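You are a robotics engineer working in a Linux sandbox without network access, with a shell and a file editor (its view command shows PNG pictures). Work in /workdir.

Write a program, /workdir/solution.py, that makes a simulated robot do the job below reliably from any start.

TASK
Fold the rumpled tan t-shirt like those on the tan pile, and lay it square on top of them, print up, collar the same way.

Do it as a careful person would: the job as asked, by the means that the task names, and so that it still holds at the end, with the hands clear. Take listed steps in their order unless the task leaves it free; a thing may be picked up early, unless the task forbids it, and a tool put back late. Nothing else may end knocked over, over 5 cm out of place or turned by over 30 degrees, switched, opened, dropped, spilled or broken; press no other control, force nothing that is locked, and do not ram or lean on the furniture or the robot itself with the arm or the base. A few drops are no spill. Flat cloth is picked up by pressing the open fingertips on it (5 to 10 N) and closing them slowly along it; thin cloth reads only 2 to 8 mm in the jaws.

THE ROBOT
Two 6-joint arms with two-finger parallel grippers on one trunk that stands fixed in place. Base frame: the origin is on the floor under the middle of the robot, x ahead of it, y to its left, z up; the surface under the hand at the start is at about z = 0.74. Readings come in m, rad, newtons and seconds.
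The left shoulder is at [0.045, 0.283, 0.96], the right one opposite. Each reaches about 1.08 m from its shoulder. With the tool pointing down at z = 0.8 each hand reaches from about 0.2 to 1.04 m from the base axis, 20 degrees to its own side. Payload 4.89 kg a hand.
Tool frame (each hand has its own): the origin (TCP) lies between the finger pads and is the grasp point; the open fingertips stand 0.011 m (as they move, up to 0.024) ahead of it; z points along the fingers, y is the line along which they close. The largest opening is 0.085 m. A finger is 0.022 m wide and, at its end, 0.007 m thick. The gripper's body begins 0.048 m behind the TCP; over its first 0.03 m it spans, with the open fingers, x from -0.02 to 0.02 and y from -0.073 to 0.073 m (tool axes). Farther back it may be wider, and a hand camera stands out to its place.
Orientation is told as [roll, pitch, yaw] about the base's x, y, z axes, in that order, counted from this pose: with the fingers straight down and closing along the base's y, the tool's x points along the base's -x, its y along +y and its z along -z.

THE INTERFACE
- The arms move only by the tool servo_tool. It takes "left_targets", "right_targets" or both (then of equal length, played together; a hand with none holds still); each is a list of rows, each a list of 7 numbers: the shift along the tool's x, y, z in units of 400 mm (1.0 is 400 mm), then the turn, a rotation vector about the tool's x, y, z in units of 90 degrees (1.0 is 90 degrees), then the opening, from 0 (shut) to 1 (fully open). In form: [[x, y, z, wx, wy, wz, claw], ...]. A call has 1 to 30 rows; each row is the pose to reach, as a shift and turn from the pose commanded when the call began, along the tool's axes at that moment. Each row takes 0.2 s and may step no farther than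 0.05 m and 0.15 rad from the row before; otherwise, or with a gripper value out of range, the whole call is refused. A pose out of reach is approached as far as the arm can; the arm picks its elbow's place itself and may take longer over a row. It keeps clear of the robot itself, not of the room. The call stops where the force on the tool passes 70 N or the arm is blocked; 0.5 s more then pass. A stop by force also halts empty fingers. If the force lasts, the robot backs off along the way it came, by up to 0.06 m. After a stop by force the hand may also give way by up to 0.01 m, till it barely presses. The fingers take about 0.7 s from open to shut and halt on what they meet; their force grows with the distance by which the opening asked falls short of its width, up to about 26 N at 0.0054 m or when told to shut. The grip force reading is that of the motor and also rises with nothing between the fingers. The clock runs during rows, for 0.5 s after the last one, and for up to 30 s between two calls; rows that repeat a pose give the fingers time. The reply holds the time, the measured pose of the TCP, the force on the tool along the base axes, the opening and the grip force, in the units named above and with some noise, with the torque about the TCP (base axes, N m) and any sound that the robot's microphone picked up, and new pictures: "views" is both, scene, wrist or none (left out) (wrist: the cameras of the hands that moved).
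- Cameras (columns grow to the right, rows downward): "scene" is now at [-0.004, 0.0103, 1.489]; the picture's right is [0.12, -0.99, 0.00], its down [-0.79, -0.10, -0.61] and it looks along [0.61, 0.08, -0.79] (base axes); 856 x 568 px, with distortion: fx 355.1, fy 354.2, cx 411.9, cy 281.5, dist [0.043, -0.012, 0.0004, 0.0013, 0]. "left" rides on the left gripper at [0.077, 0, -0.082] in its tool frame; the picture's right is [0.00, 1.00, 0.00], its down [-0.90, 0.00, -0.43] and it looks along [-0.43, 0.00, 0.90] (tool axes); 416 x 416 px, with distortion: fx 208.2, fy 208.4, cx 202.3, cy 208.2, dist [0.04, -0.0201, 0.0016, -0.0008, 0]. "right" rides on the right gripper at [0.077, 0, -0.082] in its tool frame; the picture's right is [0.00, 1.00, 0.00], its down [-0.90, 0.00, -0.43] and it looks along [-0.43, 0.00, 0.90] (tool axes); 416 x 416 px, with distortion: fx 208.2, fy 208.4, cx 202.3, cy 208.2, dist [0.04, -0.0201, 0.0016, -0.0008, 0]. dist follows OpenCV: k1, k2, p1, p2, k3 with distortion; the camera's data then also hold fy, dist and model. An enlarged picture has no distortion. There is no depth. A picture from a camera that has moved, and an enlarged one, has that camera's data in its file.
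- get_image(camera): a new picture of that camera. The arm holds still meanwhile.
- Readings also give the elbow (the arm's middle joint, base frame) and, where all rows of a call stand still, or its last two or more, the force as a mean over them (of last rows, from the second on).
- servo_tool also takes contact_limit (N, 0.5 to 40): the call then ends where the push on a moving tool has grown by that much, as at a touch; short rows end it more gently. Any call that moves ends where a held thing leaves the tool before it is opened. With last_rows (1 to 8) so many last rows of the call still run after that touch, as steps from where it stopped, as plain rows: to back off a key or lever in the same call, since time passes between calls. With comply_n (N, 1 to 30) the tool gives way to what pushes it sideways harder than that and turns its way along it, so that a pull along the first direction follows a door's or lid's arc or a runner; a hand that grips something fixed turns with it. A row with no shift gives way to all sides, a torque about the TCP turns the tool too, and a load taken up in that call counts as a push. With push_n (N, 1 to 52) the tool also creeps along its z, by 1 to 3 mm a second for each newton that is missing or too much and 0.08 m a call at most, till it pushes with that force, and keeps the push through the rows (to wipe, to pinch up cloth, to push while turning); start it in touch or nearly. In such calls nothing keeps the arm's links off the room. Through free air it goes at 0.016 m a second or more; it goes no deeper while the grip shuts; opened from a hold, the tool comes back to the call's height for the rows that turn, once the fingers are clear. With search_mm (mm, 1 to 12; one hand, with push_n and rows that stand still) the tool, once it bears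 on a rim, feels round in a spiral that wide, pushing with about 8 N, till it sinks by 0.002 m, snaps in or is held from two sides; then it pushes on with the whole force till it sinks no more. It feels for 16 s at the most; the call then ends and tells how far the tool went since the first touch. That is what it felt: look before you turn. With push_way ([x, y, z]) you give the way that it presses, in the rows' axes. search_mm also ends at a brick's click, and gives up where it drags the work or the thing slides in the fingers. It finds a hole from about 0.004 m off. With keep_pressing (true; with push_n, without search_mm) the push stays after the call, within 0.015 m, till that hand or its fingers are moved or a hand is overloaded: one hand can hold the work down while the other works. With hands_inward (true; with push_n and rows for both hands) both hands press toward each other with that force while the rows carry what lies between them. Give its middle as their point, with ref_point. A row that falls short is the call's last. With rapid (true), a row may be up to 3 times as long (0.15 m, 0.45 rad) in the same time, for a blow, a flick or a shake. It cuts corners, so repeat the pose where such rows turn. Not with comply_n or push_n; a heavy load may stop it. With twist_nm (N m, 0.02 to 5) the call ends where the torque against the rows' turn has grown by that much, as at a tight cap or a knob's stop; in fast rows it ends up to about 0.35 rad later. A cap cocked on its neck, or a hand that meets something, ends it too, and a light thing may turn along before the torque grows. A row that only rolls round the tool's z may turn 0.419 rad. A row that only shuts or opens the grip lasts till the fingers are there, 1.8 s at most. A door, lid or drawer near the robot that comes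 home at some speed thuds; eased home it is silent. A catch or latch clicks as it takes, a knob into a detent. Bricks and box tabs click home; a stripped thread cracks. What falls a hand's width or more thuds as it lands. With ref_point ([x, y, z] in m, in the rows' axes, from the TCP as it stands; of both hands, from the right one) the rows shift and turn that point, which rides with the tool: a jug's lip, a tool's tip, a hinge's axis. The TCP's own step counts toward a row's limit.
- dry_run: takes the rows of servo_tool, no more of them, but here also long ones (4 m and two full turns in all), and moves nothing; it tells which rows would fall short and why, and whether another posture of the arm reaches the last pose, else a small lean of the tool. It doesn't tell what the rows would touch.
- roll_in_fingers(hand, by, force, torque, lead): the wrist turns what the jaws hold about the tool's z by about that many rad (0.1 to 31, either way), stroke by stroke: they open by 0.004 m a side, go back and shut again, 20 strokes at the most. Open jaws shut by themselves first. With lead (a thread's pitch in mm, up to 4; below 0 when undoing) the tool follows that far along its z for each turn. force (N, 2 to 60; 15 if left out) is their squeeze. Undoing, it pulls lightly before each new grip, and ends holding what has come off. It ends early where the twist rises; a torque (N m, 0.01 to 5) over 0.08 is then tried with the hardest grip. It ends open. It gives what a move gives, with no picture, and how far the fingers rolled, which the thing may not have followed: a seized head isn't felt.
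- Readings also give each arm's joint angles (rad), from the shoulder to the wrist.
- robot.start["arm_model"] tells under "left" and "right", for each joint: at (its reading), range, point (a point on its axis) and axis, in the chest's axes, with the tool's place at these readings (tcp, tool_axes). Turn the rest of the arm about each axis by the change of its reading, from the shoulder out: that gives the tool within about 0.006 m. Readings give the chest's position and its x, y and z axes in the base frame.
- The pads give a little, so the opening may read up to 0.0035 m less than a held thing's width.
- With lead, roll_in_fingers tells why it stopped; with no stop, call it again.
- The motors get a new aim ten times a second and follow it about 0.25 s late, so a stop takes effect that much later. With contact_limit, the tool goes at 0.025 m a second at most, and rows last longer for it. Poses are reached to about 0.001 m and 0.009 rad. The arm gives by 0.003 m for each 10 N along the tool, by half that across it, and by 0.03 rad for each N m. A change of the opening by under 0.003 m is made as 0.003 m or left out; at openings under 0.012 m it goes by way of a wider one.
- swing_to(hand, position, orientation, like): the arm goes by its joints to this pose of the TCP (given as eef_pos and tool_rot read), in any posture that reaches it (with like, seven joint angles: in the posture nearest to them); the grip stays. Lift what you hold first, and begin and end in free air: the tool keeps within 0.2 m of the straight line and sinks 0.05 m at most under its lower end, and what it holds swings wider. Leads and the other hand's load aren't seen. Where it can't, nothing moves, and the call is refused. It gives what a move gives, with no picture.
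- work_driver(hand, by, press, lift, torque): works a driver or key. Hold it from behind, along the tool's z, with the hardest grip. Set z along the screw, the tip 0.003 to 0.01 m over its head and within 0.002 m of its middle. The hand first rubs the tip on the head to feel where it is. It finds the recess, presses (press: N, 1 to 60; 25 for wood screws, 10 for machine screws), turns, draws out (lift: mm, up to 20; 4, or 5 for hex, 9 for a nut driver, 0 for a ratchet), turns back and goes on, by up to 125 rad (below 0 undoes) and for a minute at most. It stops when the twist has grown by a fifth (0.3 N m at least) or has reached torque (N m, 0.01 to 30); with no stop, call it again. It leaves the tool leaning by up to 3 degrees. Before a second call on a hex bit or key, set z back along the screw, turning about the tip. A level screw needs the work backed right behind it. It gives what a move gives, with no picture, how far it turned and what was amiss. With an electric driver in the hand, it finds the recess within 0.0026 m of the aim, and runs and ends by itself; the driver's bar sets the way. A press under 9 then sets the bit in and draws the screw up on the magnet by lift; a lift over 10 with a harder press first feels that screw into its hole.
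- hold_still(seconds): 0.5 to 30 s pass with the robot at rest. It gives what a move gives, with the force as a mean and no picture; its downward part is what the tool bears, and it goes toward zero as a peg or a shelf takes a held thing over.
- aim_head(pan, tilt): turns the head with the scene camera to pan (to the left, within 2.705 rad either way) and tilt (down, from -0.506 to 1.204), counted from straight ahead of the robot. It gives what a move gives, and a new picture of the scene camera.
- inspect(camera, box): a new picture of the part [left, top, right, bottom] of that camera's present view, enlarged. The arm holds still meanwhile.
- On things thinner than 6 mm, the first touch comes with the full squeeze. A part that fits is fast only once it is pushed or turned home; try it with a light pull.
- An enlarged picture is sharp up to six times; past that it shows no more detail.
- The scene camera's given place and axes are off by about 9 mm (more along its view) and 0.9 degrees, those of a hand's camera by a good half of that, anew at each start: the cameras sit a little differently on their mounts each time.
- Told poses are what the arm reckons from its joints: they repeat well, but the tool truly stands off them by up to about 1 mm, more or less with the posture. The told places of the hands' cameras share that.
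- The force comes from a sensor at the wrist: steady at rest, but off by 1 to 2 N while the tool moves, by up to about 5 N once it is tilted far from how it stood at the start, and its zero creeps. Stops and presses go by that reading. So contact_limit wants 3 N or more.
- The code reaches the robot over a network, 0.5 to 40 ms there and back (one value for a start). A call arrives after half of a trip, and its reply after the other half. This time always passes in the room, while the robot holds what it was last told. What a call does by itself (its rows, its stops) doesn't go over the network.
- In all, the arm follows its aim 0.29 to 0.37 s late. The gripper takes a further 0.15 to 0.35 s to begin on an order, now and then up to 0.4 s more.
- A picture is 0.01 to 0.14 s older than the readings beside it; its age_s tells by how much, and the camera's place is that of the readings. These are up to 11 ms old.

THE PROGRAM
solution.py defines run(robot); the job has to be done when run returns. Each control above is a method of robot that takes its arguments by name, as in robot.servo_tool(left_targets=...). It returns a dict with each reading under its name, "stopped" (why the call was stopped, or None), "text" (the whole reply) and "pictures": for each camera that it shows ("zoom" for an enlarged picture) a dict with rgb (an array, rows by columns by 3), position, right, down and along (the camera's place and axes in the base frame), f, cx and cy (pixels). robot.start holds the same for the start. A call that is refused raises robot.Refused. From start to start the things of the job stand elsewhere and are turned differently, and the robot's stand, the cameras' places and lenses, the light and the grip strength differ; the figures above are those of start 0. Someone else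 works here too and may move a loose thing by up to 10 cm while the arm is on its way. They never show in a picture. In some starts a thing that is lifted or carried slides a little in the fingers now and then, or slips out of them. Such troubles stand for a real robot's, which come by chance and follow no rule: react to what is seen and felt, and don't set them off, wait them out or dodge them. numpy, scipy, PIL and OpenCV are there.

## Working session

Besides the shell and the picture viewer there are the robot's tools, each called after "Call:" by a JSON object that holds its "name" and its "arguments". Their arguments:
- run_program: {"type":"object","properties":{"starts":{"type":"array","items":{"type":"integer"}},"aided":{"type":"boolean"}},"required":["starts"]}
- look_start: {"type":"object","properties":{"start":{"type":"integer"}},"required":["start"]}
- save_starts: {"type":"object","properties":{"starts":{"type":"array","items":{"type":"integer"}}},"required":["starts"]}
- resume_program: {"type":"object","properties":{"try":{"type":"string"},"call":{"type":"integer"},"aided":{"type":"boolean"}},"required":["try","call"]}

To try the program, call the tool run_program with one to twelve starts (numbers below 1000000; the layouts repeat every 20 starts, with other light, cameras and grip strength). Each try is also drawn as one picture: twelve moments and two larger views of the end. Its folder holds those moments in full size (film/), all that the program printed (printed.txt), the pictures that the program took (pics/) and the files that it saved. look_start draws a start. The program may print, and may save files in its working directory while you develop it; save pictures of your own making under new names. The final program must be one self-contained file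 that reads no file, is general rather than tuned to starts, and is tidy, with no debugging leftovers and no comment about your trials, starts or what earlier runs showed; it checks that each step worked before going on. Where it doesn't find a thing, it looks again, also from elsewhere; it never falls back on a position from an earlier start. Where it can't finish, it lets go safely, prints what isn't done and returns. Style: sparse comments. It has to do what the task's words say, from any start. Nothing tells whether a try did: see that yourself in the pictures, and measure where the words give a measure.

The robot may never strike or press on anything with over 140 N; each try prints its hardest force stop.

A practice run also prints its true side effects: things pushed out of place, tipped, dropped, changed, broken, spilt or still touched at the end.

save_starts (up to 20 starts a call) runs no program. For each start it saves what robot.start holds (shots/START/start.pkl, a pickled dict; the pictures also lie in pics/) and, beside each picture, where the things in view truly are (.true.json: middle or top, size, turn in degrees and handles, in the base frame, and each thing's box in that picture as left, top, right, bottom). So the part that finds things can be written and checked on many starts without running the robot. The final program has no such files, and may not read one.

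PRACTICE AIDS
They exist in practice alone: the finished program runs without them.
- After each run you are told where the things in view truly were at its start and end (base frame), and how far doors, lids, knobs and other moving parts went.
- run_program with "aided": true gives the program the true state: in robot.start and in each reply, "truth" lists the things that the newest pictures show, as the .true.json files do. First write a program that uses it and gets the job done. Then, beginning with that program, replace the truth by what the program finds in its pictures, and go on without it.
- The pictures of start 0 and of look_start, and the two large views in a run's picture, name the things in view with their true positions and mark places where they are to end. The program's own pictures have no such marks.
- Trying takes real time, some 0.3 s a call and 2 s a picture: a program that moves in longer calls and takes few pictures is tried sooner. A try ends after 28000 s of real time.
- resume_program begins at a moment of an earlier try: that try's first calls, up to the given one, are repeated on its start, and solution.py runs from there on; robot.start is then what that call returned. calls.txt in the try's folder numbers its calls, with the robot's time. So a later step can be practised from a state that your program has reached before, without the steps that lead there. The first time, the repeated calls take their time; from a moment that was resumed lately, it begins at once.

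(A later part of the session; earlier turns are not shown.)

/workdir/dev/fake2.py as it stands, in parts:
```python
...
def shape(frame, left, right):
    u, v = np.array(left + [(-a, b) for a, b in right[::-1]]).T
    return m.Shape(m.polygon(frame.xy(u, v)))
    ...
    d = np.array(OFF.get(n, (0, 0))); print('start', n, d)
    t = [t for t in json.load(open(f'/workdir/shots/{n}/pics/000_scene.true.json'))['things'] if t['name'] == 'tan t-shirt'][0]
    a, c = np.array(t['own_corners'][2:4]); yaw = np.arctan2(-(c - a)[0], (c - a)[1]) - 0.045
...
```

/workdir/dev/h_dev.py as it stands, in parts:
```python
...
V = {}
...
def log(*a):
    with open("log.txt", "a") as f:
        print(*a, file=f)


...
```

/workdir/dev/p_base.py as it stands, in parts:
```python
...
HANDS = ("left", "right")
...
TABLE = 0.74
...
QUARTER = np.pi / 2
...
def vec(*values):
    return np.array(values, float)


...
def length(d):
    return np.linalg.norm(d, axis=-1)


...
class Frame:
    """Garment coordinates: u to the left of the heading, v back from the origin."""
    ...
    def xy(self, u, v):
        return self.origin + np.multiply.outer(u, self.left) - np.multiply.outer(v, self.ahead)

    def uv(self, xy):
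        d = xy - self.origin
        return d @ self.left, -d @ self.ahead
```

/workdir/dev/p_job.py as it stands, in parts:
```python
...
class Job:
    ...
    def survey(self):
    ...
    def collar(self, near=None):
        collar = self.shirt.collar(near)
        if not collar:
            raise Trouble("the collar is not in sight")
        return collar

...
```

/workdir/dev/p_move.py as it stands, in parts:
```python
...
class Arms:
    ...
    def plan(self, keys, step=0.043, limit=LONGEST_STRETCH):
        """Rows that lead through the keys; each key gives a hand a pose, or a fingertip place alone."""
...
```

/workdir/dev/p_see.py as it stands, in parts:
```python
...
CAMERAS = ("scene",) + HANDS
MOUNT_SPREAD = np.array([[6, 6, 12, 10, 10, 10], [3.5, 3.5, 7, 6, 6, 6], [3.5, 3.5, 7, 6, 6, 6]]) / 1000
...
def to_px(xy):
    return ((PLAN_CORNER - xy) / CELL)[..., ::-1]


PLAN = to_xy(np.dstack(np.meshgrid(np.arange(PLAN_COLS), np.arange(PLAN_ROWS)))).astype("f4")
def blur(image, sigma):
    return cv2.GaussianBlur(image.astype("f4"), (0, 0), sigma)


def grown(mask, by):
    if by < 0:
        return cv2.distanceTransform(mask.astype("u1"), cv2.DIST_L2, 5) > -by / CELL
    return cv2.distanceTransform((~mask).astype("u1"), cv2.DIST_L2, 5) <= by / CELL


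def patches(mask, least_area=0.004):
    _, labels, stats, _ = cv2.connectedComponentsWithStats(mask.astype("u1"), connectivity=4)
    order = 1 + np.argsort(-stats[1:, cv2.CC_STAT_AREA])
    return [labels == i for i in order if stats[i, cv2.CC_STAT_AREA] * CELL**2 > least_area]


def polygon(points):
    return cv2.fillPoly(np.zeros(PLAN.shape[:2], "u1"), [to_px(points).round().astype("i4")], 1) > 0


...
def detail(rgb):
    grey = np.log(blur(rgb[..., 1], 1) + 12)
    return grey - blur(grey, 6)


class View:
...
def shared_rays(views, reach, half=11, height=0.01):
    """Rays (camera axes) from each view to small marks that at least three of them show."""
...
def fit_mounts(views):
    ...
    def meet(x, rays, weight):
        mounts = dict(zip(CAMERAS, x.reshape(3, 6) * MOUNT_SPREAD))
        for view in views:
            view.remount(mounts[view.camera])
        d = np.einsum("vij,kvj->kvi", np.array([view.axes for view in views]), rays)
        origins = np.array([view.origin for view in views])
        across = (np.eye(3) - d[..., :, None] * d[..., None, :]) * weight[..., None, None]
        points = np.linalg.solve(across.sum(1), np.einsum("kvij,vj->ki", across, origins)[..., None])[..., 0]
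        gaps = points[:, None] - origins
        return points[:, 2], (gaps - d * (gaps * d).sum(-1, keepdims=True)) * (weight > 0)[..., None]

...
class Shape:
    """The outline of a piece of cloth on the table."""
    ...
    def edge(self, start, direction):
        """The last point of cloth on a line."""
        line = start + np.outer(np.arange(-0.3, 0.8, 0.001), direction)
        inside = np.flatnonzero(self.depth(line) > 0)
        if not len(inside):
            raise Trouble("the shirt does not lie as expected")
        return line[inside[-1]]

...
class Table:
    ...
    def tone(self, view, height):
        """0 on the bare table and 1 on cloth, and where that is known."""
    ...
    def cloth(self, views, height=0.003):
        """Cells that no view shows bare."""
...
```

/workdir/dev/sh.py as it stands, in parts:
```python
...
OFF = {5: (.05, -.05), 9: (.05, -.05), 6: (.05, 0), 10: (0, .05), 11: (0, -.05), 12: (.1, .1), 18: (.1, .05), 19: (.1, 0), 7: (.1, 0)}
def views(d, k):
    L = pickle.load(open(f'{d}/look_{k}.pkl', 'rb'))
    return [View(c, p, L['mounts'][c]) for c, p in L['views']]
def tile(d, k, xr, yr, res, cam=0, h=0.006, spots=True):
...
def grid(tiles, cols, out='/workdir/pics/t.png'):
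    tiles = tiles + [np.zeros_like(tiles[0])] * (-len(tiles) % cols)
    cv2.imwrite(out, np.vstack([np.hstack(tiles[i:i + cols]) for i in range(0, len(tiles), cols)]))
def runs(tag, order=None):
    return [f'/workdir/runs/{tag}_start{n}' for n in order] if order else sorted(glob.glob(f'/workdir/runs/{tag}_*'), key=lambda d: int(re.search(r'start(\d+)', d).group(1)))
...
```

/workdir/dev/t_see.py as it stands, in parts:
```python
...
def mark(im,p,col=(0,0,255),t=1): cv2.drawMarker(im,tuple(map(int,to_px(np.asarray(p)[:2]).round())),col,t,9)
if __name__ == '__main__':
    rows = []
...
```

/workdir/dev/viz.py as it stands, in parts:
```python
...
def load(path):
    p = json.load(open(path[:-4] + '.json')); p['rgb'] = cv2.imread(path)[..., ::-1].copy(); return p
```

View /workdir/pics/t.png

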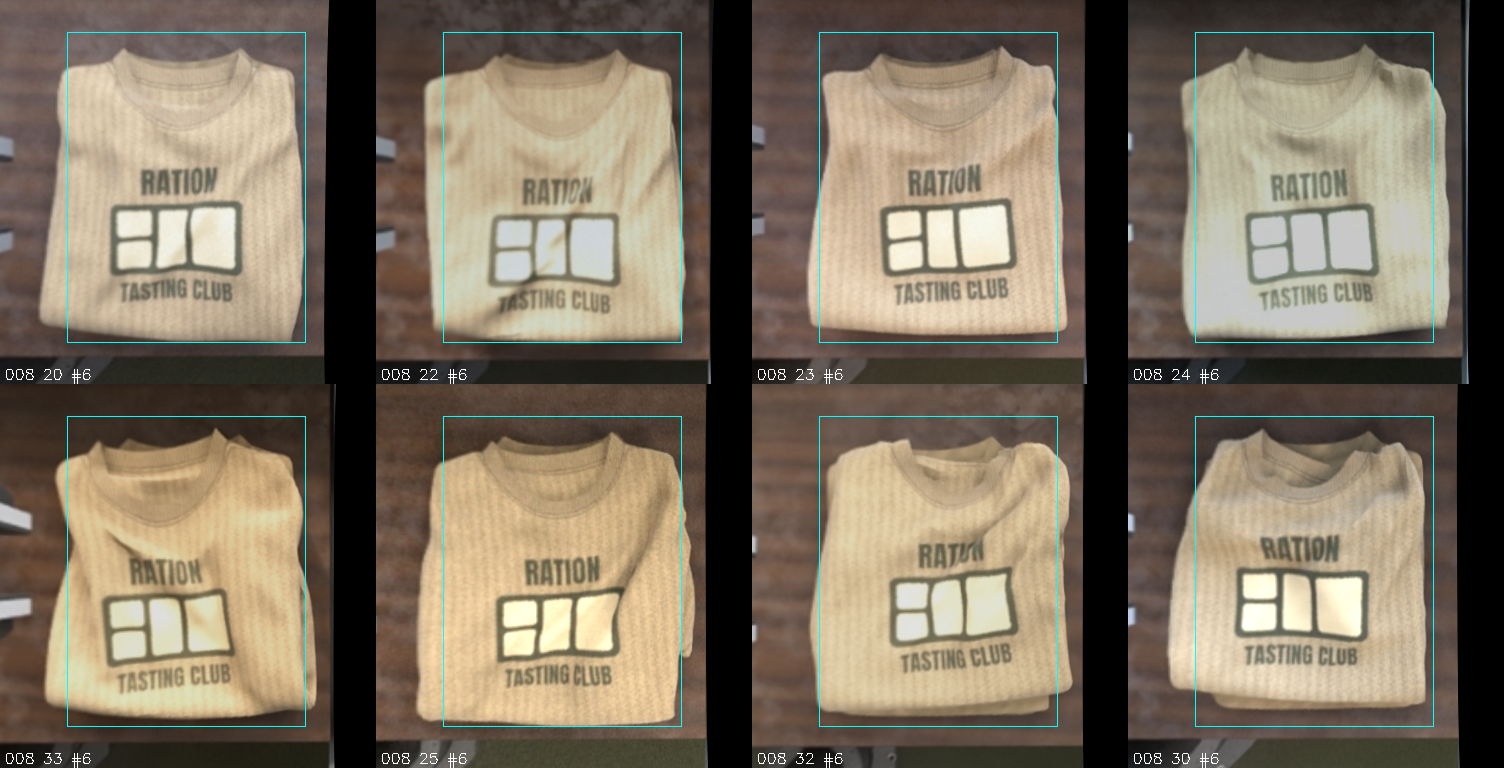

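View /workdir/pics/u.png

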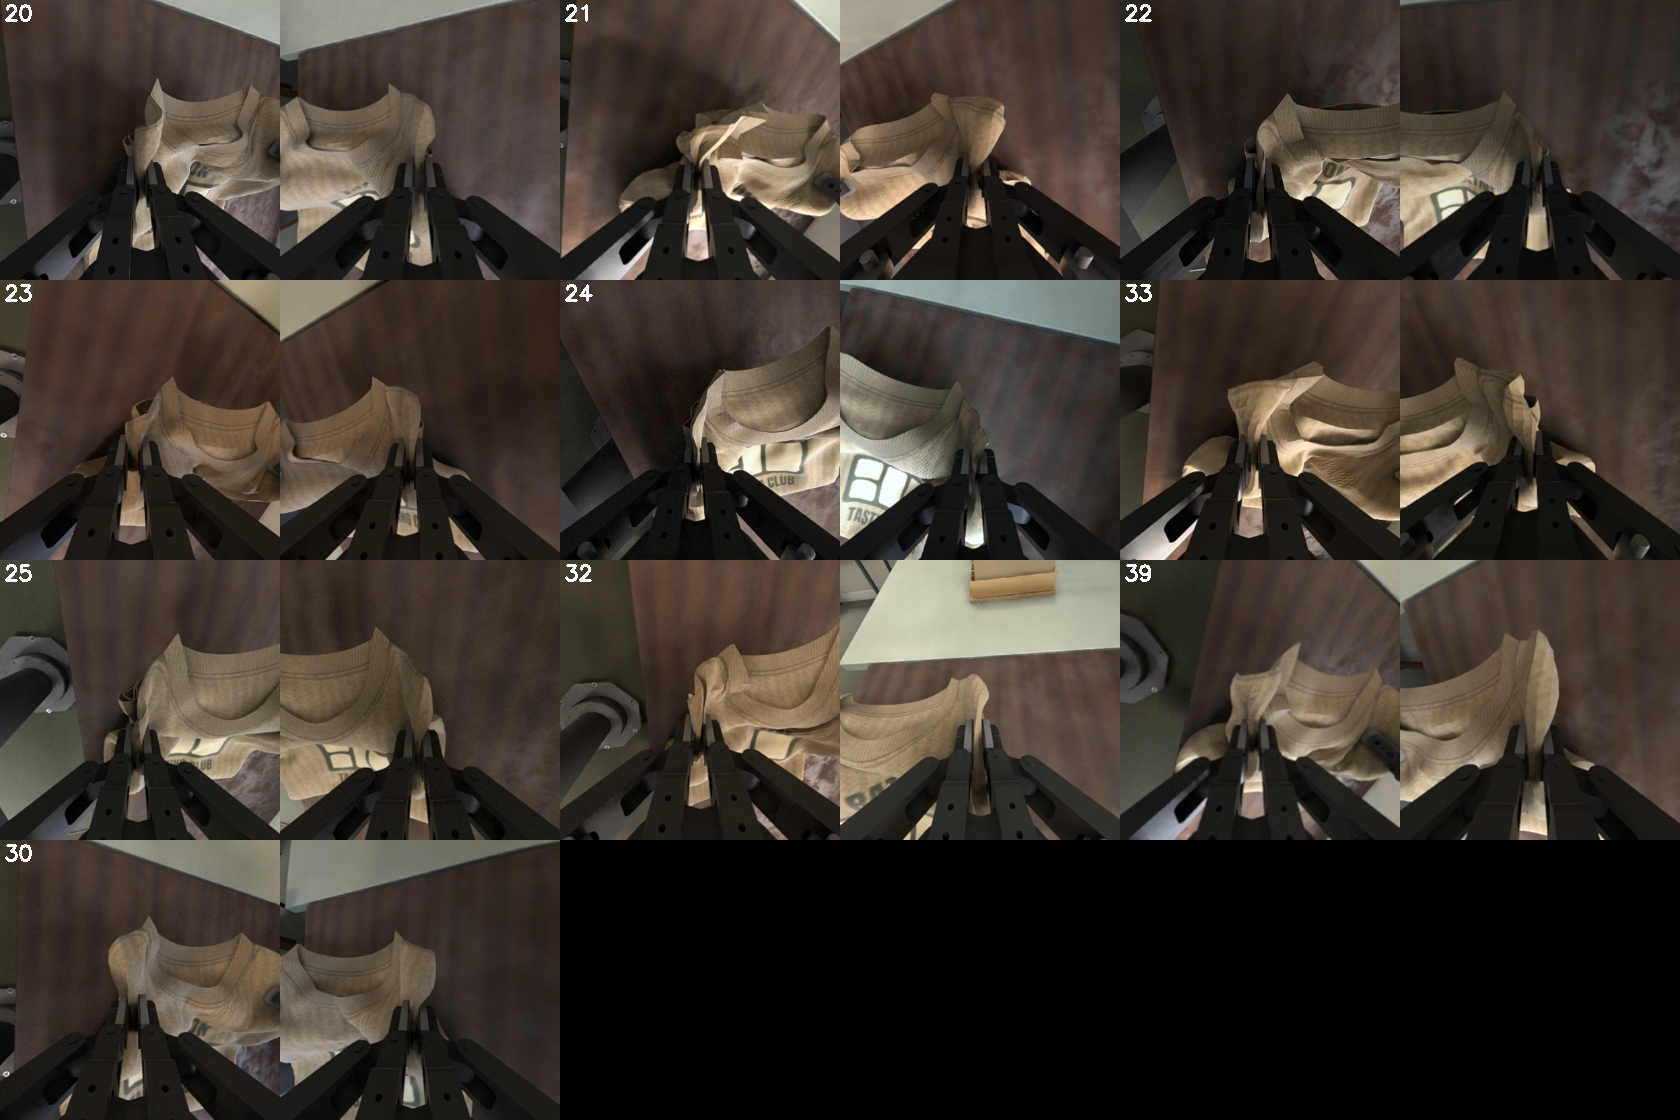

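```bash
cd /workdir; python - <<'E'
exec(open('dev/sh.py').read())
R=runs('008',[20,22,23,24])
T=[]
for k,c in ((6,2),(7,2),(6,3)):
  for d in R:
    v=views(d,k)
    T.append(cv2.putText(np.ascontiguousarray(v[c].picture['rgb'][:330,:,::-1]),f'{d[-2:]} {k}',(4,20),0,.7,(255,255,255),2))
grid(T,4,'pics/u.png')
for d in runs('008',[20,22,23,24,33,25]):
    L=pickle.load(open(d+'/look_6.pkl','rb'))
    print([t['corners'] for t in L['truth'] if t['name']=='tan t-shirt'])
print([t for t in L['truth'] if 'folded' in t['name']])
E
```

```text
[[[0.66, -0.683, 0.786], [0.656, -0.415, 0.794], [0.348, -0.389, 0.788], [0.327, -0.69, 0.791]]]
[[[0.332, -0.704, 0.79], [0.657, -0.685, 0.792], [0.638, -0.404, 0.805], [0.342, -0.415, 0.787]]]
[[[0.348, -0.716, 0.798], [0.667, -0.699, 0.786], [0.648, -0.421, 0.792], [0.35, -0.416, 0.79]]]
[[[0.349, -0.717, 0.807], [0.655, -0.7, 0.794], [0.638, -0.401, 0.793], [0.336, -0.419, 0.794]]]
[[[0.356, -0.714, 0.801], [0.66, -0.677, 0.79], [0.644, -0.404, 0.784], [0.359, -0.405, 0.801]]]
[[[0.392, -0.748, 0.804], [0.709, -0.749, 0.785], [0.693, -0.461, 0.794], [0.393, -0.451, 0.8]]]
[{'name': 'folded tan t-shirt', 'centre': [0.567, -0.612, 0.769], 'size': [0.286, 0.372, 0.02], 'yaw': -89.0, 'tilt': 0, 'foot_top_z': [0.76, 0.779]}, {'name': 'folded tan t-shirt', 'centre': [0.572, -0.608, 0.749], 'size': [0.286, 0.372, 0.02], 'yaw': -91.0, 'tilt': 0, 'foot_top_z': [0.736, 0.762]}]
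```

View /workdir/pics/u.png

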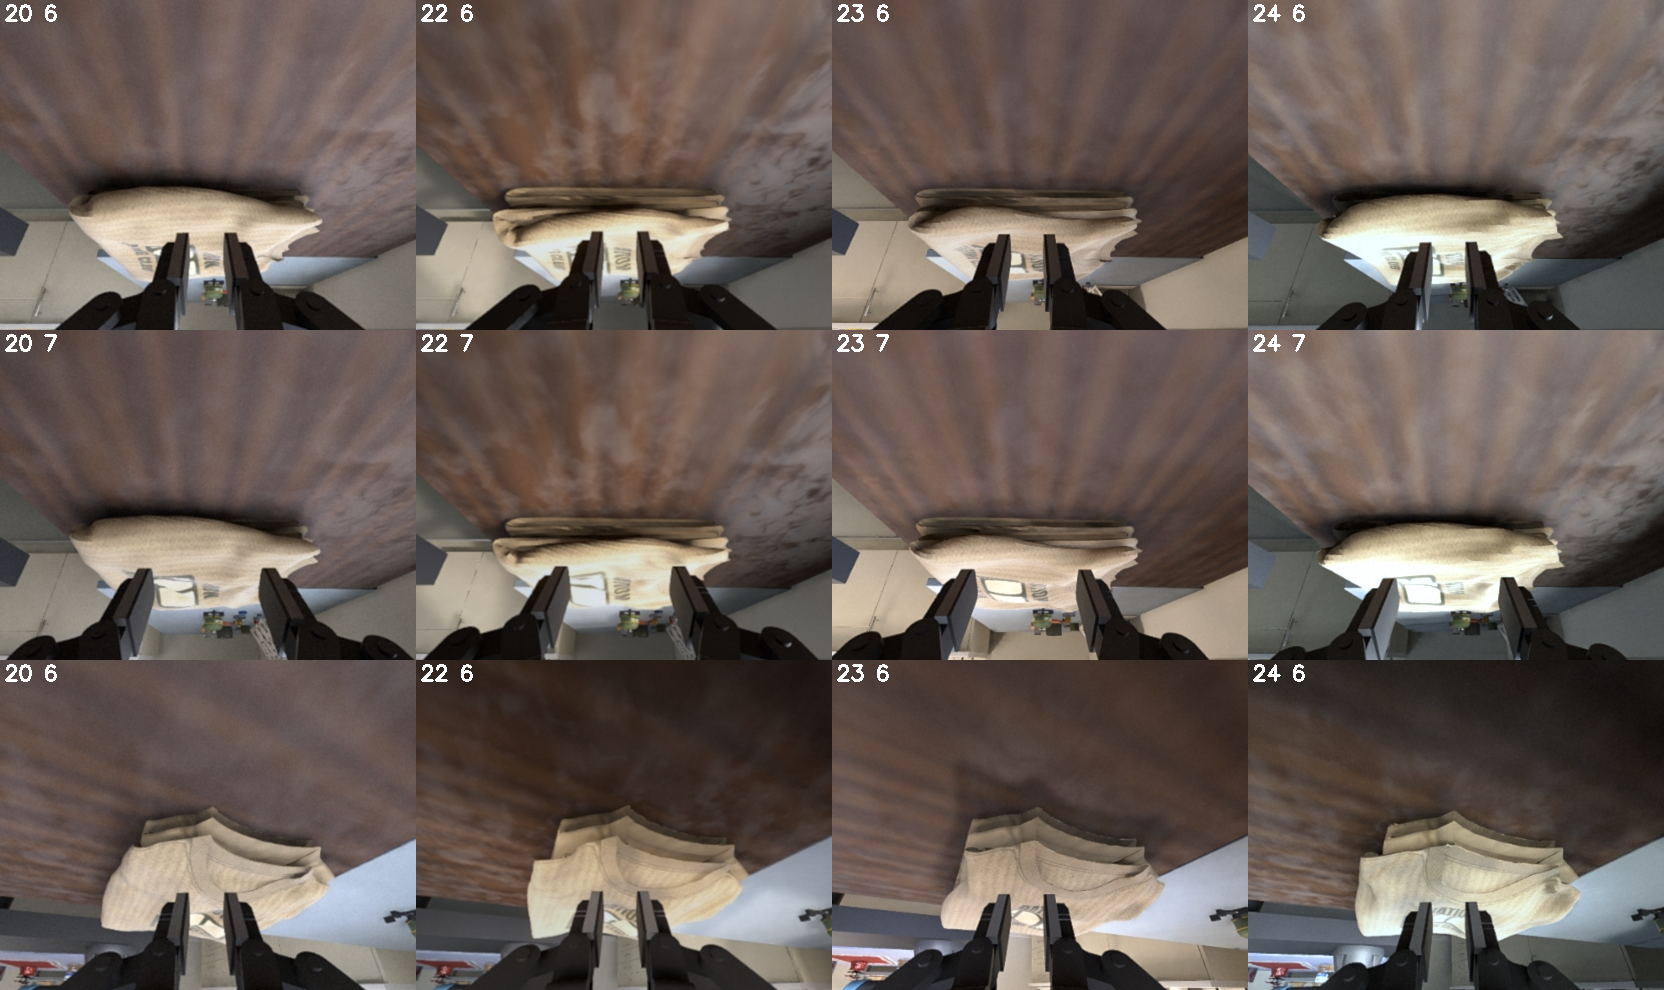

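```bash
cd /workdir; cat >> dev/sh.py <<'E'
def table_of(d):
    L = pickle.load(open(f'{d}/look_0.pkl', 'rb'))
    S = [View(c, p, L['mounts'][c]) for c, p in pickle.load(open(f'{d}/survey.pkl', 'rb'))]
    t = Table(S[0]); t.cloth(S, .02); return t
def off_of(d): return np.array(OFF.get(int(re.search(r'start(\d+)', d).group(1)) % 20, (0, 0)))
def shape_of(d, k, t=None, h=.003):
    t = t or table_of(d); o = off_of(d)
    pile = polygon(o + [(.3, -.74), (.73, -.74), (.73, -.395), (.3, -.395)])
    return Shape(patches(t.cloth(views(d, k), h) & ~pile, .02)[0])
def variants(d): return ast.literal_eval(open(d + '/log.txt').readline())
E
python - <<'E'
exec(open('dev/sh.py').read())
np.set_printoptions(linewidth=200)
mm=lambda a: ' '.join(f'{x*1000:4.0f}' for x in a)
for d in runs('008',[20,21,22,23,24,33,25,32,39,30]):
    t=table_of(d); V=variants(d); print(d[-2:],V['u3'],V['rise2'],V['sweep2'],V['taut3'])
    for k,h0,st in ((2,-QUARTER,(.05,.1,.2,.3,.35,.4,.5,.6,.66)),(3,-QUARTER,(.05,.1,.2,.3,.35,.4,.5,.6,.66)),(4,QUARTER,(.05,.1,.2,.3,.33))):
        s=shape_of(d,k,t,.003 if k<4 else .008); c=s.collar()
        if not c: print('  no collar',k); continue
        f=Frame(c.origin,h0)
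        l=[f.uv(s.edge(f.xy(0,v),f.left))[0] for v in st]; r=[f.uv(s.edge(f.xy(0,v),-f.left))[0] for v in st]
        if k==2: print('  2 near',mm(r),'| far',mm(l[4:]))
        if k==3: print('  3 near',mm(r),'| far',mm(l),'| w',mm(np.subtract(l,r)))
        if k==4: print('  4 near',mm(l),'| far',mm(r),'| w',mm(np.subtract(l,r)))
E
```

```text
20 0.31 0.04 0.025 0.012
  2 near -139 -143 -140 -140 -143 -142 -140 -136 -133 | far  252  252  250  250  250
  3 near -140 -146 -143 -145 -142 -142 -140 -136 -130 | far  124  127  133  141  143  144  141  138  138 | w  264  273  276  286  285  286  281  274  268
  4 near  124  142  143  133  134 | far -144 -150 -153 -154 -153 | w  268  292  296  287  287
21 tip 0 0.025 0.022
  2 near -137 -142 -140 -142 -142 -142 -136 -130 -128 | far  252  255  264  268  270
  3 near -137 -143 -140 -140 -140 -140 -132 -125 -120 | far  143  144  144  143  144  138  137  131  134 | w  280  287  284  283  284  278  269  256  254
  4 near  138  149  147  138  136 | far -153 -161 -152 -149 -147 | w  291  310  299  287  283
22 0.31 0.04 0.025 0.012
  2 near -133 -133 -130 -134 -134 -137 -137 -134 -133 | far  244  226  243  246  243
  3 near -133 -134 -134 -140 -139 -139 -139 -139 -128 | far  112  124  130  135  138  139  144  147  140 | w  245  258  264  275  277  278  283  286  268
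  4 near  138  137  141  144  143 | far -140 -150 -148 -144 -144 | w  278  287  289  288  287
23 tip 0 0.025 0.022
  2 near -137 -143 -145 -148 -149 -149 -143 -139 -136 | far  255  253  255  263  264
  3 near -138 -144 -146 -150 -152 -149 -141 -138 -137 | far  134  131  131  129  129  129  131  129  129 | w  272  275  277  279  281  278  272  267  266
  4 near  140  153  152  141  141 | far -143 -143 -146 -147 -149 | w  283  296  298  288  290
24 cuff 0.04 0.025 0.012
  2 near -140 -141 -143 -144 -147 -146 -141 -132 -138 | far  239  245  246  246  243
  3 near -143 -143 -145 -148 -148 -145 -142 -130 -133 | far  139  142  136  138  138  139  140  138  133 | w  282  285  281  286  286  284  282  268  266
  4 near  140  149  149  139  136 | far -154 -155 -157 -157 -156 | w  294  304  306  296  292
33 0.31 0.04 0 0.022
  2 near -128 -139 -142 -142 -142 -143 -143 -130 -125 | far  252  247  259  250  108
  3 near -129 -141 -144 -144 -144 -144 -144 -126 -122 | far  137  141  140  143  140  105  144  140  134 | w  266  282  284  287  284  249  288  266  256
  4 near  131  145  148  134  133 | far -144 -159 -169 -169 -126 | w  275  304  317  303  259
25 tip 0 0.025 0.012
  2 near -140 -145 -143 -145 -145 -145 -140 -139 -139 | far  256  253  257  264  262
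  3 near -141 -147 -147 -146 -146 -144 -138 -134 -134 | far  131  131  131  129  131  129  135  137  140 | w  272  278  278  275  277  273  273  271  274
  4 near  134  145  136  139  136 | far -146 -145 -149 -147 -145 | w  280  290  285  286  281
32 0.275 0 0.025 0.012
  2 near -141 -146 -152 -157 -155 -154 -151 -147 -145 | far  241  241  247  249  250
  3 near -139 -145 -148 -154 -152 -151 -145 -140 -137 | far  121  124  127  126  127  124  127  127  127 | w  260  269  275  280  279  275  272  267  264
  4 near  153  161  165  155  153 | far -138 -141 -140 -134 -133 | w  291  302  305  289  286
39 tip 0 0.025 0.022
  2 near -136 -138 -132 -132 -132 -131 -126 -120 -121 | far  262  265  266  265  262
  3 near -136 -140 -140 -134 -133 -133 -128 -124 -125 | far  132  127  123  124  123  118  114  111  105 | w  268  267  263  258  256  251  242  235  230
  4 near  136  140  139  113  114 | far -146 -152 -153 -152 -154 | w  282  292  292  265  268
30 0.31 0.04 0.025 0.012
  2 near -142 -148 -145 -148 -148 -146 -142 -142 -142 | far  246  249  254  250  250
  3 near -143 -149 -147 -149 -149 -147 -141 -140 -137 | far  125  128  132  132  131  129  129  126  121 | w  268  277  279  281  280  276  270  266  258
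  4 near  147  153  156  139  140 | far -146 -149 -153 -150 -146 | w  293  302  309  289  286
```

```bash
cd /workdir; python - <<'E'
exec(open('dev/sh.py').read())
for tag,o in (('008',[20,21,22,23,24,33,25,32,39,30]),('007',[0,2,4,15,12,19])):
  for d in runs(tag,o):
    V=variants(d); L=open(d+'/log.txt').read()
    p=re.search(r'PILE (\S+) \[(.*?)\] \[(.*?)\] (\S+)',L); o=np.array(p.group(3).split(),float)-off_of(d)
    print(d[-2:],V['u3'],re.findall(r"LOOK (\d).*?'top_z': ([\d.]+)",L)[2:], p.group(1)[:5], re.sub(r'(\.\d{3})\d+',r'\1',p.group(2)), o.round(3), round(float(p.group(4)),3))
R=runs('008',[20,22,23,24])
grid([tile(d,4,(0.29,0.72),(-0.07,0.38),0.0011) for d in R]+[cv2.resize(tile(d,7,(0.29,0.72),(-0.79,-0.34),0.0011,1,0.06),tile(d,4,(0.29,0.72),(-0.07,0.38),0.0011).shape[1::-1]) for d in R],4,'pics/t.png')
E
```

```text
20 0.31 [('2', '0.77'), ('3', '0.772'), ('4', '0.792'), ('6', '0.825'), ('7', '0.823')] 0.034 0.286, 0.356 [ 0.691 -0.558] 0.007
21 tip [('2', '0.774'), ('3', '0.774'), ('4', '0.791'), ('5', '0.783')] 0.036 0.288, 0.356 [ 0.69  -0.558] 0.024
22 0.31 [('2', '0.77'), ('3', '0.773'), ('4', '0.79'), ('6', '0.829'), ('7', '0.823')] 0.034 0.287, 0.358 [ 0.688 -0.557] 0.022
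23 tip [('2', '0.769'), ('3', '0.773'), ('4', '0.78'), ('6', '0.823'), ('7', '0.823')] 0.034 0.286, 0.357 [ 0.69  -0.557] 0.02
24 cuff [('2', '0.772'), ('3', '0.774'), ('4', '0.79'), ('6', '0.821'), ('7', '0.82')] 0.034 0.289, 0.358 [ 0.69  -0.556] 0.036
33 0.31 [('2', '0.777'), ('3', '0.778'), ('4', '0.795'), ('6', '0.833'), ('7', '0.829')] 0.032 0.288, 0.358 [ 0.689 -0.555] 0.023
25 tip [('2', '0.769'), ('3', '0.775'), ('4', '0.798'), ('6', '0.827'), ('7', '0.827')] 0.032 0.289, 0.360 [ 0.692 -0.554] 0.024
32 0.275 [('2', '0.769'), ('3', '0.769'), ('4', '0.791'), ('5', '0.786'), ('6', '0.855'), ('7', '0.855')] 0.04 0.282, 0.353 [ 0.685 -0.556] 0.019
39 tip [('2', '0.771'), ('3', '0.773'), ('4', '0.788'), ('5', '0.786')] 0.024 0.288, 0.359 [ 0.689 -0.557] 0.024
30 0.31 [('2', '0.771'), ('3', '0.771'), ('4', '0.785'), ('5', '0.783'), ('6', '0.834'), ('7', '0.834')] 0.036 0.287, 0.356 [ 0.694 -0.553] 0.019
t0 0.275 [('2', '0.773'), ('3', '0.773'), ('4', '0.791'), ('5', '0.827')] 0.032 0.287, 0.358 [ 0.691 -0.557] 0.022
t2 0.26 [('2', '0.769'), ('3', '0.77'), ('4', '0.793'), ('5', '0.844')] 0.036 0.286, 0.357 [ 0.691 -0.56 ] 0.006
t4 0.29 [('2', '0.772'), ('3', '0.778'), ('4', '0.786'), ('5', '0.856')] 0.03 0.292, 0.365 [ 0.69  -0.556] 0.03
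15 0.29 [('2', '0.77'), ('3', '0.772'), ('4', '0.795'), ('5', '0.826')] 0.034 0.289, 0.361 [ 0.69  -0.561] 0.007
12 0.275 [('2', '0.77'), ('3', '0.77'), ('4', '0.793'), ('5', '0.83')] 0.036 0.285, 0.354 [ 0.687 -0.556] 0.024
19 0.29 [('2', '0.77'), ('3', '0.778'), ('4', '0.784'), ('5', '0.833')] 0.03 0.289, 0.358 [ 0.689 -0.555] 0.012
```

View /workdir/pics/t.png

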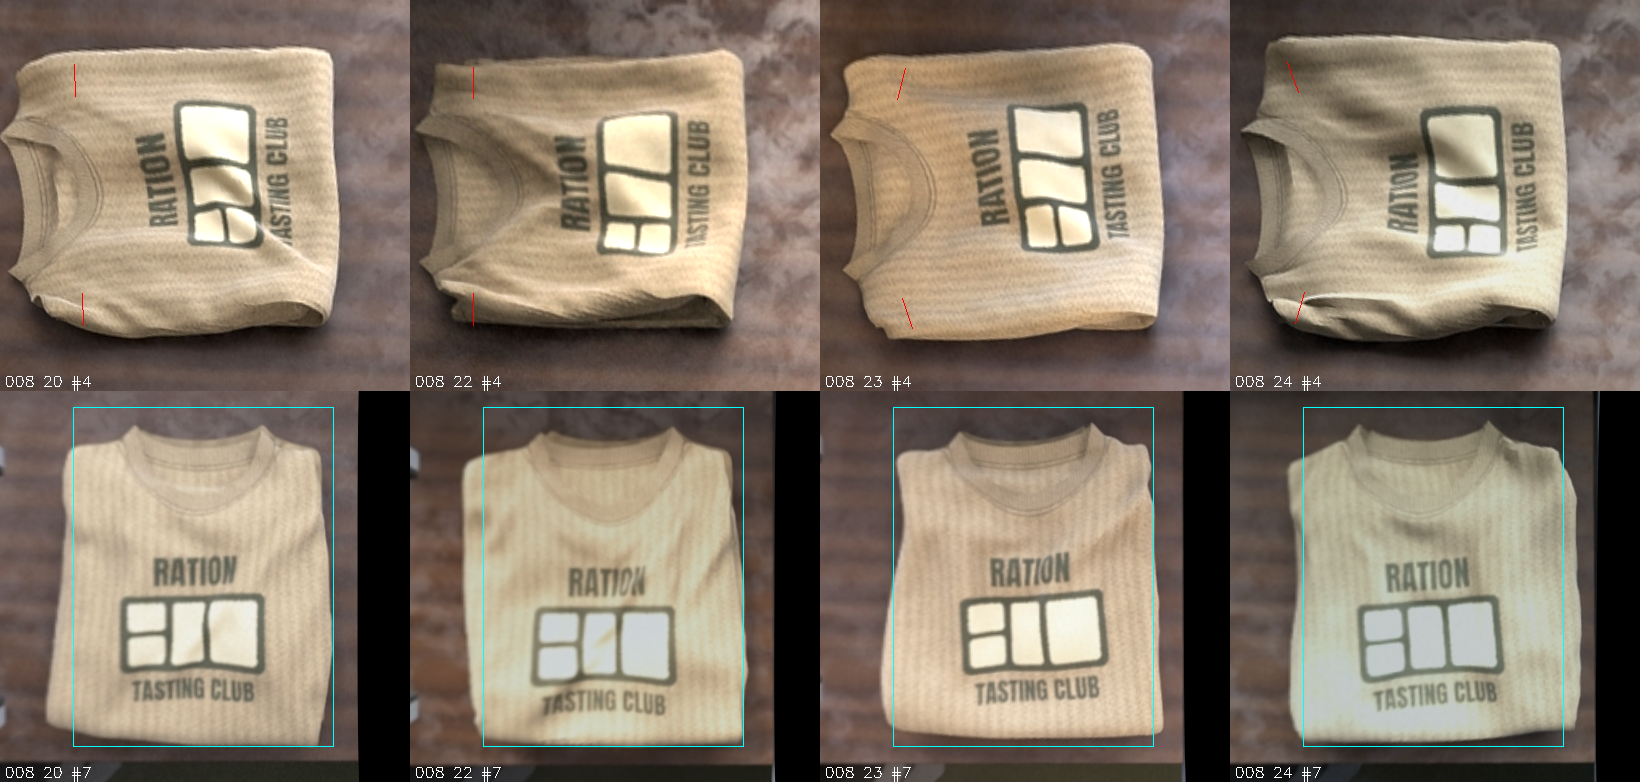

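```bash
cd /workdir; cat runs/008_start20/calls.txt | sed -n 12,20p | cut -c1-120; python - <<'E'
exec(open('dev/sh.py').read())
import json
from PIL import Image
def ink(view, h):
    grey = np.log(blur(view.plan(h)[0][..., 1], 0.8) + 12)
    return cv2.morphologyEx(grey, cv2.MORPH_BLACKHAT, np.ones((9, 9), 'u1'))
def pic(f):
    j=json.load(open(f[:-4]+'.json')); j['rgb']=np.array(Image.open(f).convert('RGB'))
    return {k:(np.array(v) if isinstance(v,list) else v) for k,v in j.items()}
for d in runs('008',[20,21,22,23,24,33,25,32,39,30]):
    t=table_of(d); out=[]; mv=[]
    M=pickle.load(open(f'{d}/look_0.pkl','rb'))['mounts']
    hov=[int(l.split()[0]) for l in open(d+'/log.txt') if 'hover/travel' in l]
    o=off_of(d); pile=polygon(o+[(.335,-.7),(.68,-.7),(.68,-.42),(.335,-.42)])
    for k in range(5):
        s=shape_of(d,k,t); c=s.collar(); v=views(d,k)[0]
        if c:
            chest=polygon(c.xy(vec(-.09,.09,.09,-.09),vec(.14,.14,.33,.33)))&grown(s.mask,-.012)
            b=ink(v,.005)[chest]; out.append(f'{(b>.25).mean():.3f}/{(b>.4).mean():.3f}')
        else: out.append('nocollar')
        fs=[f for f in sorted(glob.glob(d+'/pics/*_scene.png')) if os.path.exists(f.replace('scene','left')) and not f.endswith('000_scene.png')]
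        h=View('scene',pic(fs[k]),M['scene']); tone,seen=t.tone(h,.003); tone=blur(tone,2)
        tone2,seen2=t.tone(h,.035); tone2=blur(tone2,2)
        mv.append('%.0f/%.0f,%.0f'%tuple([((tone<q)&seen&grown(s.mask,-.012)).sum()*2.25e-2 for q in (.15,.3)]+[((tone2<.15)&seen2&grown(pile,-.012)).sum()*2.25e-2]))
    print(d[-2:],*out,'|',*mv)
E
```

```text
12 29.7 s servo_tool
13 35.4 s servo_tool
14 40.6 s servo_tool
15 46.1 s servo_tool
16 47.5 s servo_tool
17 49.0 s servo_tool
18 55.0 s servo_tool
19 55.1 s inspect
20 60.2 s servo_tool
20 0.085/0.042 0.156/0.088 0.005/0.001 0.027/0.007 0.171/0.090 | 0/0,2 0/0,0 0/0,0 0/31,7 2/15,0
21 0.085/0.048 0.159/0.066 0.004/0.001 0.109/0.055 nocollar | 0/0,8 0/0,0 0/0,0 3/124,22 16/40,0
22 0.086/0.044 0.184/0.092 0.001/0.000 0.021/0.003 0.146/0.080 | 0/0,35 0/0,0 0/0,0 4/7,30 22/84,33
23 0.088/0.042 0.179/0.096 0.001/0.001 0.009/0.001 0.192/0.108 | 0/0,2 0/0,0 0/0,0 1/57,25 1/7,1
24 0.088/0.049 0.175/0.089 0.005/0.003 0.065/0.028 0.161/0.086 | 0/0,54 0/0,6 0/0,7 14/204,29 6/9,0
33 0.090/0.048 0.191/0.121 0.004/0.000 0.022/0.004 0.195/0.121 | 0/0,0 0/0,0 0/0,0 0/110,3 5/38,0
25 0.058/0.022 0.160/0.083 0.001/0.000 0.014/0.004 0.178/0.106 | 0/0,0 0/0,0 0/0,0 1/45,21 3/14,0
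32 0.067/0.033 0.155/0.071 0.002/0.000 0.016/0.004 0.180/0.098 | 0/0,0 0/0,0 0/0,0 0/5,0 60/67,0
39 0.076/0.036 0.121/0.053 0.003/0.001 0.044/0.007 0.161/0.091 | 0/0,5 0/0,8 0/0,4 5/125,26 7/23,6
30 0.081/0.037 0.168/0.092 0.000/0.000 0.010/0.002 0.185/0.102 | 0/0,0 0/0,0 0/0,0 0/28,2 0/4,0
```

```bash
cd /workdir; cat >> dev/sh.py <<'E'
import json
from PIL import Image
def pic(f):
    j=json.load(open(f[:-4]+'.json')); j['rgb']=np.array(Image.open(f).convert('RGB'))
    return {k:(np.array(v) if isinstance(v,list) else v) for k,v in j.items()}
E
python - <<'E'
exec(open('dev/sh.py').read())
def mism(t, vs, mask, pile):
    inside, outside = grown(mask,-.015), ~grown(mask|pile,.02)
    a=0
    for v in vs:
        (low,seen),(high,seen2)=t.tone(v,0),t.tone(v,.04)
        low,high=blur(low,2),blur(high,2)
        a+=(seen&(low<.35)&inside).sum()+(seen&seen2&(np.minimum(low,high)>.7)&outside).sum()
    return a*2.25e-2
for d in runs('008',[20,21,22,24,25,32,39,30]):
    t=table_of(d); mv=[]; fol=[]
    M=pickle.load(open(f'{d}/look_0.pkl','rb'))['mounts']
    o=off_of(d); pile=polygon(o+[(.33,-.71),(.69,-.71),(.69,-.41),(.33,-.41)])
    fs=[f for f in sorted(glob.glob(d+'/pics/*_scene.png')) if os.path.exists(f.replace('scene','left')) and not f.endswith('000_scene.png')]
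    above=View('right',pic(sorted(glob.glob(d+'/pics/009_right.png')+glob.glob(d+'/pics/008_right.png'))[-1]),M['right'])
    row,col=to_px(o+(.51,-.56)).round().astype(int)[::-1]
    mark=detail(above.plan(.035,PLAN[row-70:row+70,col-60:col+60])[0])
    for k in range(5):
        s=shape_of(d,k,t)
        vs=[View(h,pic(fs[k].replace('scene',h)),M[h]) for h in HANDS]
        mv.append('%.0f/%.0f'%(mism(t,vs,s.mask,pile),min(mism(t,vs,np.roll(s.mask,sh,(0,1)),pile) for sh in ((33,0),(-33,0),(0,33),(0,-33)))))
        for v in (views(d,k)[0],View('scene',pic(fs[k]),M['scene']))[:1+(k==4)]:
            fit=cv2.matchTemplate(detail(v.plan(.035,PLAN[row-150:row+150,col-140:col+140])[0]),mark,cv2.TM_CCOEFF_NORMED)
            _,best,_,(a,b)=cv2.minMaxLoc(fit); fol.append(f'{best:.2f}({a-80},{b-80})')
    print(d[-2:],*mv,'|',*fol)
E
```

```text
20 0/10 0/23 0/11 5/45 4/33 | 0.73(-1,0) 0.75(-1,0) 0.73(-1,0) 0.74(-1,0) 0.75(-1,0) 0.90(-1,0)
21 0/10 0/22 0/29 9/44 1/41 | 0.70(1,-1) 0.71(1,0) 0.70(1,0) 0.71(1,0) 0.71(1,0) 0.87(1,-1)
22 0/9 0/16 0/16 8/18 239/239 | 0.72(0,0) 0.71(0,0) 0.71(0,0) 0.72(0,0) 0.72(0,0) 0.24(28,58)
24 0/9 0/24 0/29 8/53 4/13 | 0.68(-1,0) 0.68(-1,0) 0.68(-1,0) 0.68(-1,0) 0.68(-1,0) 0.82(-1,0)
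25 0/7 0/23 0/27 6/39 4/36 | 0.60(-1,1) 0.58(-1,1) 0.61(-1,1) 0.60(-1,1) 0.60(-1,1) 0.88(-1,1)
32 0/8 0/30 0/13 10/15 261/261 | 0.24(-4,-57) 0.24(1,-56) 0.23(-4,-58) 0.23(-7,-57) 0.24(-2,-57) 0.21(-36,55)
39 0/10 0/24 0/31 7/21 3/19 | 0.34(-6,6) 0.37(-6,6) 0.36(-6,6) 0.32(-6,6) 0.34(-5,6) 0.84(-5,6)
30 0/9 0/18 0/22 6/48 7/31 | 0.85(1,1) 0.85(1,1) 0.84(1,1) 0.85(1,1) 0.85(1,1) 0.91(1,1)
```

```bash
cd /workdir; python - <<'E'
exec(open('dev/sh.py').read())
import time
def shift_of(mask, before, after, height, reach=80):
    a, b = (np.clip(detail(view.plan(height)[0]), -0.08, 0.08) for view in (before, after))
    x, y, w, h = cv2.boundingRect(mask.astype("u1"))
    fit = cv2.matchTemplate(np.pad(b, reach)[y:y + h + 2 * reach, x:x + w + 2 * reach], (a * mask)[y:y + h, x:x + w], cv2.TM_CCORR)
    fit /= (a[mask] ** 2).sum()
    _, best, _, p = cv2.minMaxLoc(fit)
    rival = cv2.circle(fit.copy(), p, 10, -1, -1).max()
    return f'{best:.2f}/{rival:.2f}({p[0]-reach},{p[1]-reach})'
for d in runs('008',[20,21,22,24,25,32,39,30]):
    t=table_of(d); mv=[]; fol=[]
    M=pickle.load(open(f'{d}/look_0.pkl','rb'))['mounts']
    o=off_of(d); pile=polygon(o+[(.33,-.71),(.69,-.71),(.69,-.41),(.33,-.41)])
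    L=[int(l.split()[0]) for l in open(d+'/log.txt') if 'take/pinch/move' in l]
    allf=sorted(glob.glob(d+'/pics/*_scene.png'))
    fs=[f for f in allf if os.path.exists(f.replace('scene','left')) and not f.endswith('000_scene.png')]
    fs=[f for f,g in zip(fs,fs[1:]+['999_scene.png']) if int(g[-13:-10])-int(f[-13:-10])>1]
    first=View('scene',pickle.load(open(d+'/survey.pkl','rb'))[0][1],M['scene'])
    for k in range(5):
        s=shape_of(d,k,t); after=View('scene',pic(fs[k]),M['scene'])
        mv.append(shift_of(grown(s.mask,.004),views(d,k)[0],after,.005))
    fol=[shift_of(pile,first,views(d,4)[0],.035),shift_of(pile,first,after,.035)]
    print(d[-2:],*mv,'|',*fol)
E
```

```text
20 0.88/0.14(0,-1) 0.92/0.19(0,-1) 0.87/0.39(0,-1) 0.55/0.27(0,-1) 0.77/0.21(0,-1) | 0.72/0.24(0,0) 0.96/0.31(0,-1)
21 0.88/0.15(0,-1) 0.93/0.30(0,-1) 0.93/0.52(0,-1) 0.48/0.17(0,-1) 0.80/0.28(0,-1) | 0.76/0.25(0,0) 0.99/0.34(0,-1)
22 0.89/0.15(0,-1) 0.92/0.43(0,-1) 0.86/0.42(0,-1) 0.50/0.23(0,-1) 0.86/0.37(0,0) | 0.67/0.19(0,0) 0.97/0.32(0,-1)
24 0.92/0.14(0,-1) 0.94/0.33(0,-1) 0.92/0.46(0,-1) 0.46/0.22(0,-1) 0.90/0.34(0,-1) | 0.71/0.23(0,0) 0.98/0.34(0,-1)
25 0.91/0.12(0,0) 0.91/0.22(0,-1) 0.88/0.39(0,0) 0.58/0.30(0,0) 0.77/0.25(0,0) | 0.45/0.19(0,0) 0.96/0.36(0,-1)
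32 0.82/0.11(0,-1) 0.83/0.22(0,-1) 0.86/0.41(0,0) 0.48/0.23(0,-1) 0.86/0.27(0,0) | 0.38/0.22(0,0) 0.97/0.37(0,-1)
39 0.83/0.15(0,-1) 0.88/0.31(0,-1) 0.87/0.46(0,-1) 0.52/0.28(0,-1) 0.82/0.25(0,-1) | 0.35/0.16(0,0) 0.96/0.37(0,-1)
30 0.85/0.12(0,-1) 0.89/0.32(0,-1) 0.85/0.44(0,-1) 0.46/0.19(0,-1) 0.72/0.29(0,-1) | 0.81/0.29(0,0) 0.95/0.35(0,-1)
```

```bash
cd /workdir; python - <<'E'
exec(open('dev/sh.py').read())
for d in runs('008',[20,21,22,23,24,33,25,32,39,30]):
    L=pickle.load(open(f'{d}/look_0.pkl','rb')); M=L['mounts']
    S=[View(c,p,M[c]) for c,p in pickle.load(open(f'{d}/survey.pkl','rb'))]
    rays=shared_rays(S,16)
    t=table_of(d); out=[]
    for k in (1,2,3):
        Lk=pickle.load(open(f'{d}/look_{k}.pkl','rb')); neck=[x['neck'] for x in Lk['truth'] if x['name']=='tan t-shirt'][0]
        c=shape_of(d,k,t).collar(); out.append(((c.xy(0,.017)-neck[:2])*1000).round().tolist() if c else None)
    print(d[-2:],len(rays),rays.any(-1).sum(0),*[(M[c]/MOUNT_SPREAD[i]).round(1).tolist() for i,c in enumerate(CAMERAS)][:1],out)
E
```

```text
20 112 [112  40  76  21  28  31  15  47  34] [-0.3, -0.6, 0.3, 1.2, 0.1, 0.2] [[2.0, -2.0], [1.0, -3.0], [1.0, -4.0]]
21 127 [127  46  78  30  26  31  21  41  37] [0.2, 0.1, 0.4, 0.1, 0.5, 1.1] [[4.0, -4.0], [-2.0, 1.0], [-2.0, 0.0]]
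22 97 [97 36 65 26 20 19 12 38 28] [0.5, 0.1, -0.2, -0.8, 0.4, -1.6] [[-0.0, -1.0], [-2.0, -2.0], [-2.0, -3.0]]
23 133 [132  58  93  38  23  49  13  55  40] [-0.3, -0.5, -1.1, 0.2, -0.9, -0.2] [[3.0, -3.0], [-1.0, -3.0], [0.0, -3.0]]
24 89 [89 34 66 20 14 22  6 42 35] [0.4, 0.0, 0.3, 0.1, 0.3, -0.3] [[2.0, -5.0], [-0.0, -1.0], [0.0, -0.0]]
33 99 [99 40 72 21 12 30 14 47 31] [0.4, 0.2, 0.6, -0.1, -1.0, 1.4] [[-1.0, -2.0], [-5.0, 2.0], [-5.0, 3.0]]
25 95 [95 33 70 18 24 27 13 37 31] [-1.0, -0.4, -0.7, 1.1, -1.1, 0.1] [[-1.0, -2.0], [-1.0, 0.0], [-1.0, 1.0]]
32 104 [104  50  65  28  12  32   5  53  28] [-0.1, 0.4, -0.4, -0.7, -0.0, -0.6] [[-2.0, 1.0], [-1.0, -1.0], [-2.0, -2.0]]
39 88 [88 39 62 19 11 21 27 41 31] [-0.1, -0.2, 0.9, -0.5, 0.4, -1.3] [[-13.0, 2.0], [-5.0, 4.0], [-6.0, 4.0]]
30 104 [104  44  72  26  11  31  10  50  31] [0.2, -0.3, 2.0, 1.1, -0.3, -2.1] [[2.0, -1.0], [2.0, -1.0], [1.0, -1.0]]
```

```bash
cd /workdir; cat > dev/t_cal.py <<'E'
exec(open('/workdir/dev/sh.py').read())
def points(S, rays):
    w = rays.any(-1) * 1.0
    d = np.einsum("vij,kvj->kvi", np.array([v.axes for v in S]), rays); o = np.array([v.origin for v in S])
    A = (np.eye(3) - d[..., :, None] * d[..., None, :]) * w[..., None, None]
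    p = np.linalg.solve(A.sum(1), np.einsum("kvij,vj->ki", A, o)[..., None])[..., 0]
    g = p[:, None] - o
    return p, length((g - d * (g * d).sum(-1, keepdims=True)) * w[..., None]).max(1)
if __name__ == '__main__':
  T = []
  for d in runs('008', [39, 20, 30]):
    M = pickle.load(open(f'{d}/look_0.pkl', 'rb'))['mounts']
    S = [View(c, p, M[c]) for c, p in pickle.load(open(f'{d}/survey.pkl', 'rb'))]
    print(d[-2:], *[(M[c] / MOUNT_SPREAD[i]).round(1).tolist() for i, c in enumerate(CAMERAS)])
    rays = shared_rays(S, 16); p, e = points(S, rays)
    im = np.ascontiguousarray(S[0].plan(0.005)[0][..., ::-1])
    for q, r in zip(p, e):
        cv2.putText(im, f'{(q[2]-TABLE)*1000:.0f}', tuple(to_px(q[:2]).astype(int).tolist()), 0, .35, (0, 0, 255) if r > .0015 else (255, 0, 0))
    T.append(im[70:640, 120:980]); print(np.percentile(e, [25, 50, 75, 90]).round(4))
  grid(T, 2)
E
python dev/t_cal.py
```

```text
39 [-0.1, -0.2, 0.9, -0.5, 0.4, -1.3] [0.4, -0.5, 0.8, -0.0, 1.2, -1.0] [0.4, -0.7, 3.3, -0.7, 1.2, -1.9]
[0.0006 0.0015 0.0028 0.0048]
20 [-0.3, -0.6, 0.3, 1.2, 0.1, 0.2] [-0.6, 0.5, -0.3, -0.4, 1.3, 0.8] [-0.3, 0.5, 0.8, -0.9, -1.0, 0.3]
[0.0005 0.0008 0.0014 0.0027]
30 [0.2, -0.3, 2.0, 1.1, -0.3, -2.1] [0.5, 0.4, 1.1, -0.8, 0.1, -0.3] [0.7, -0.8, 0.5, -0.4, 1.2, 0.7]
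[0.0006 0.0011 0.0015 0.0024]
```

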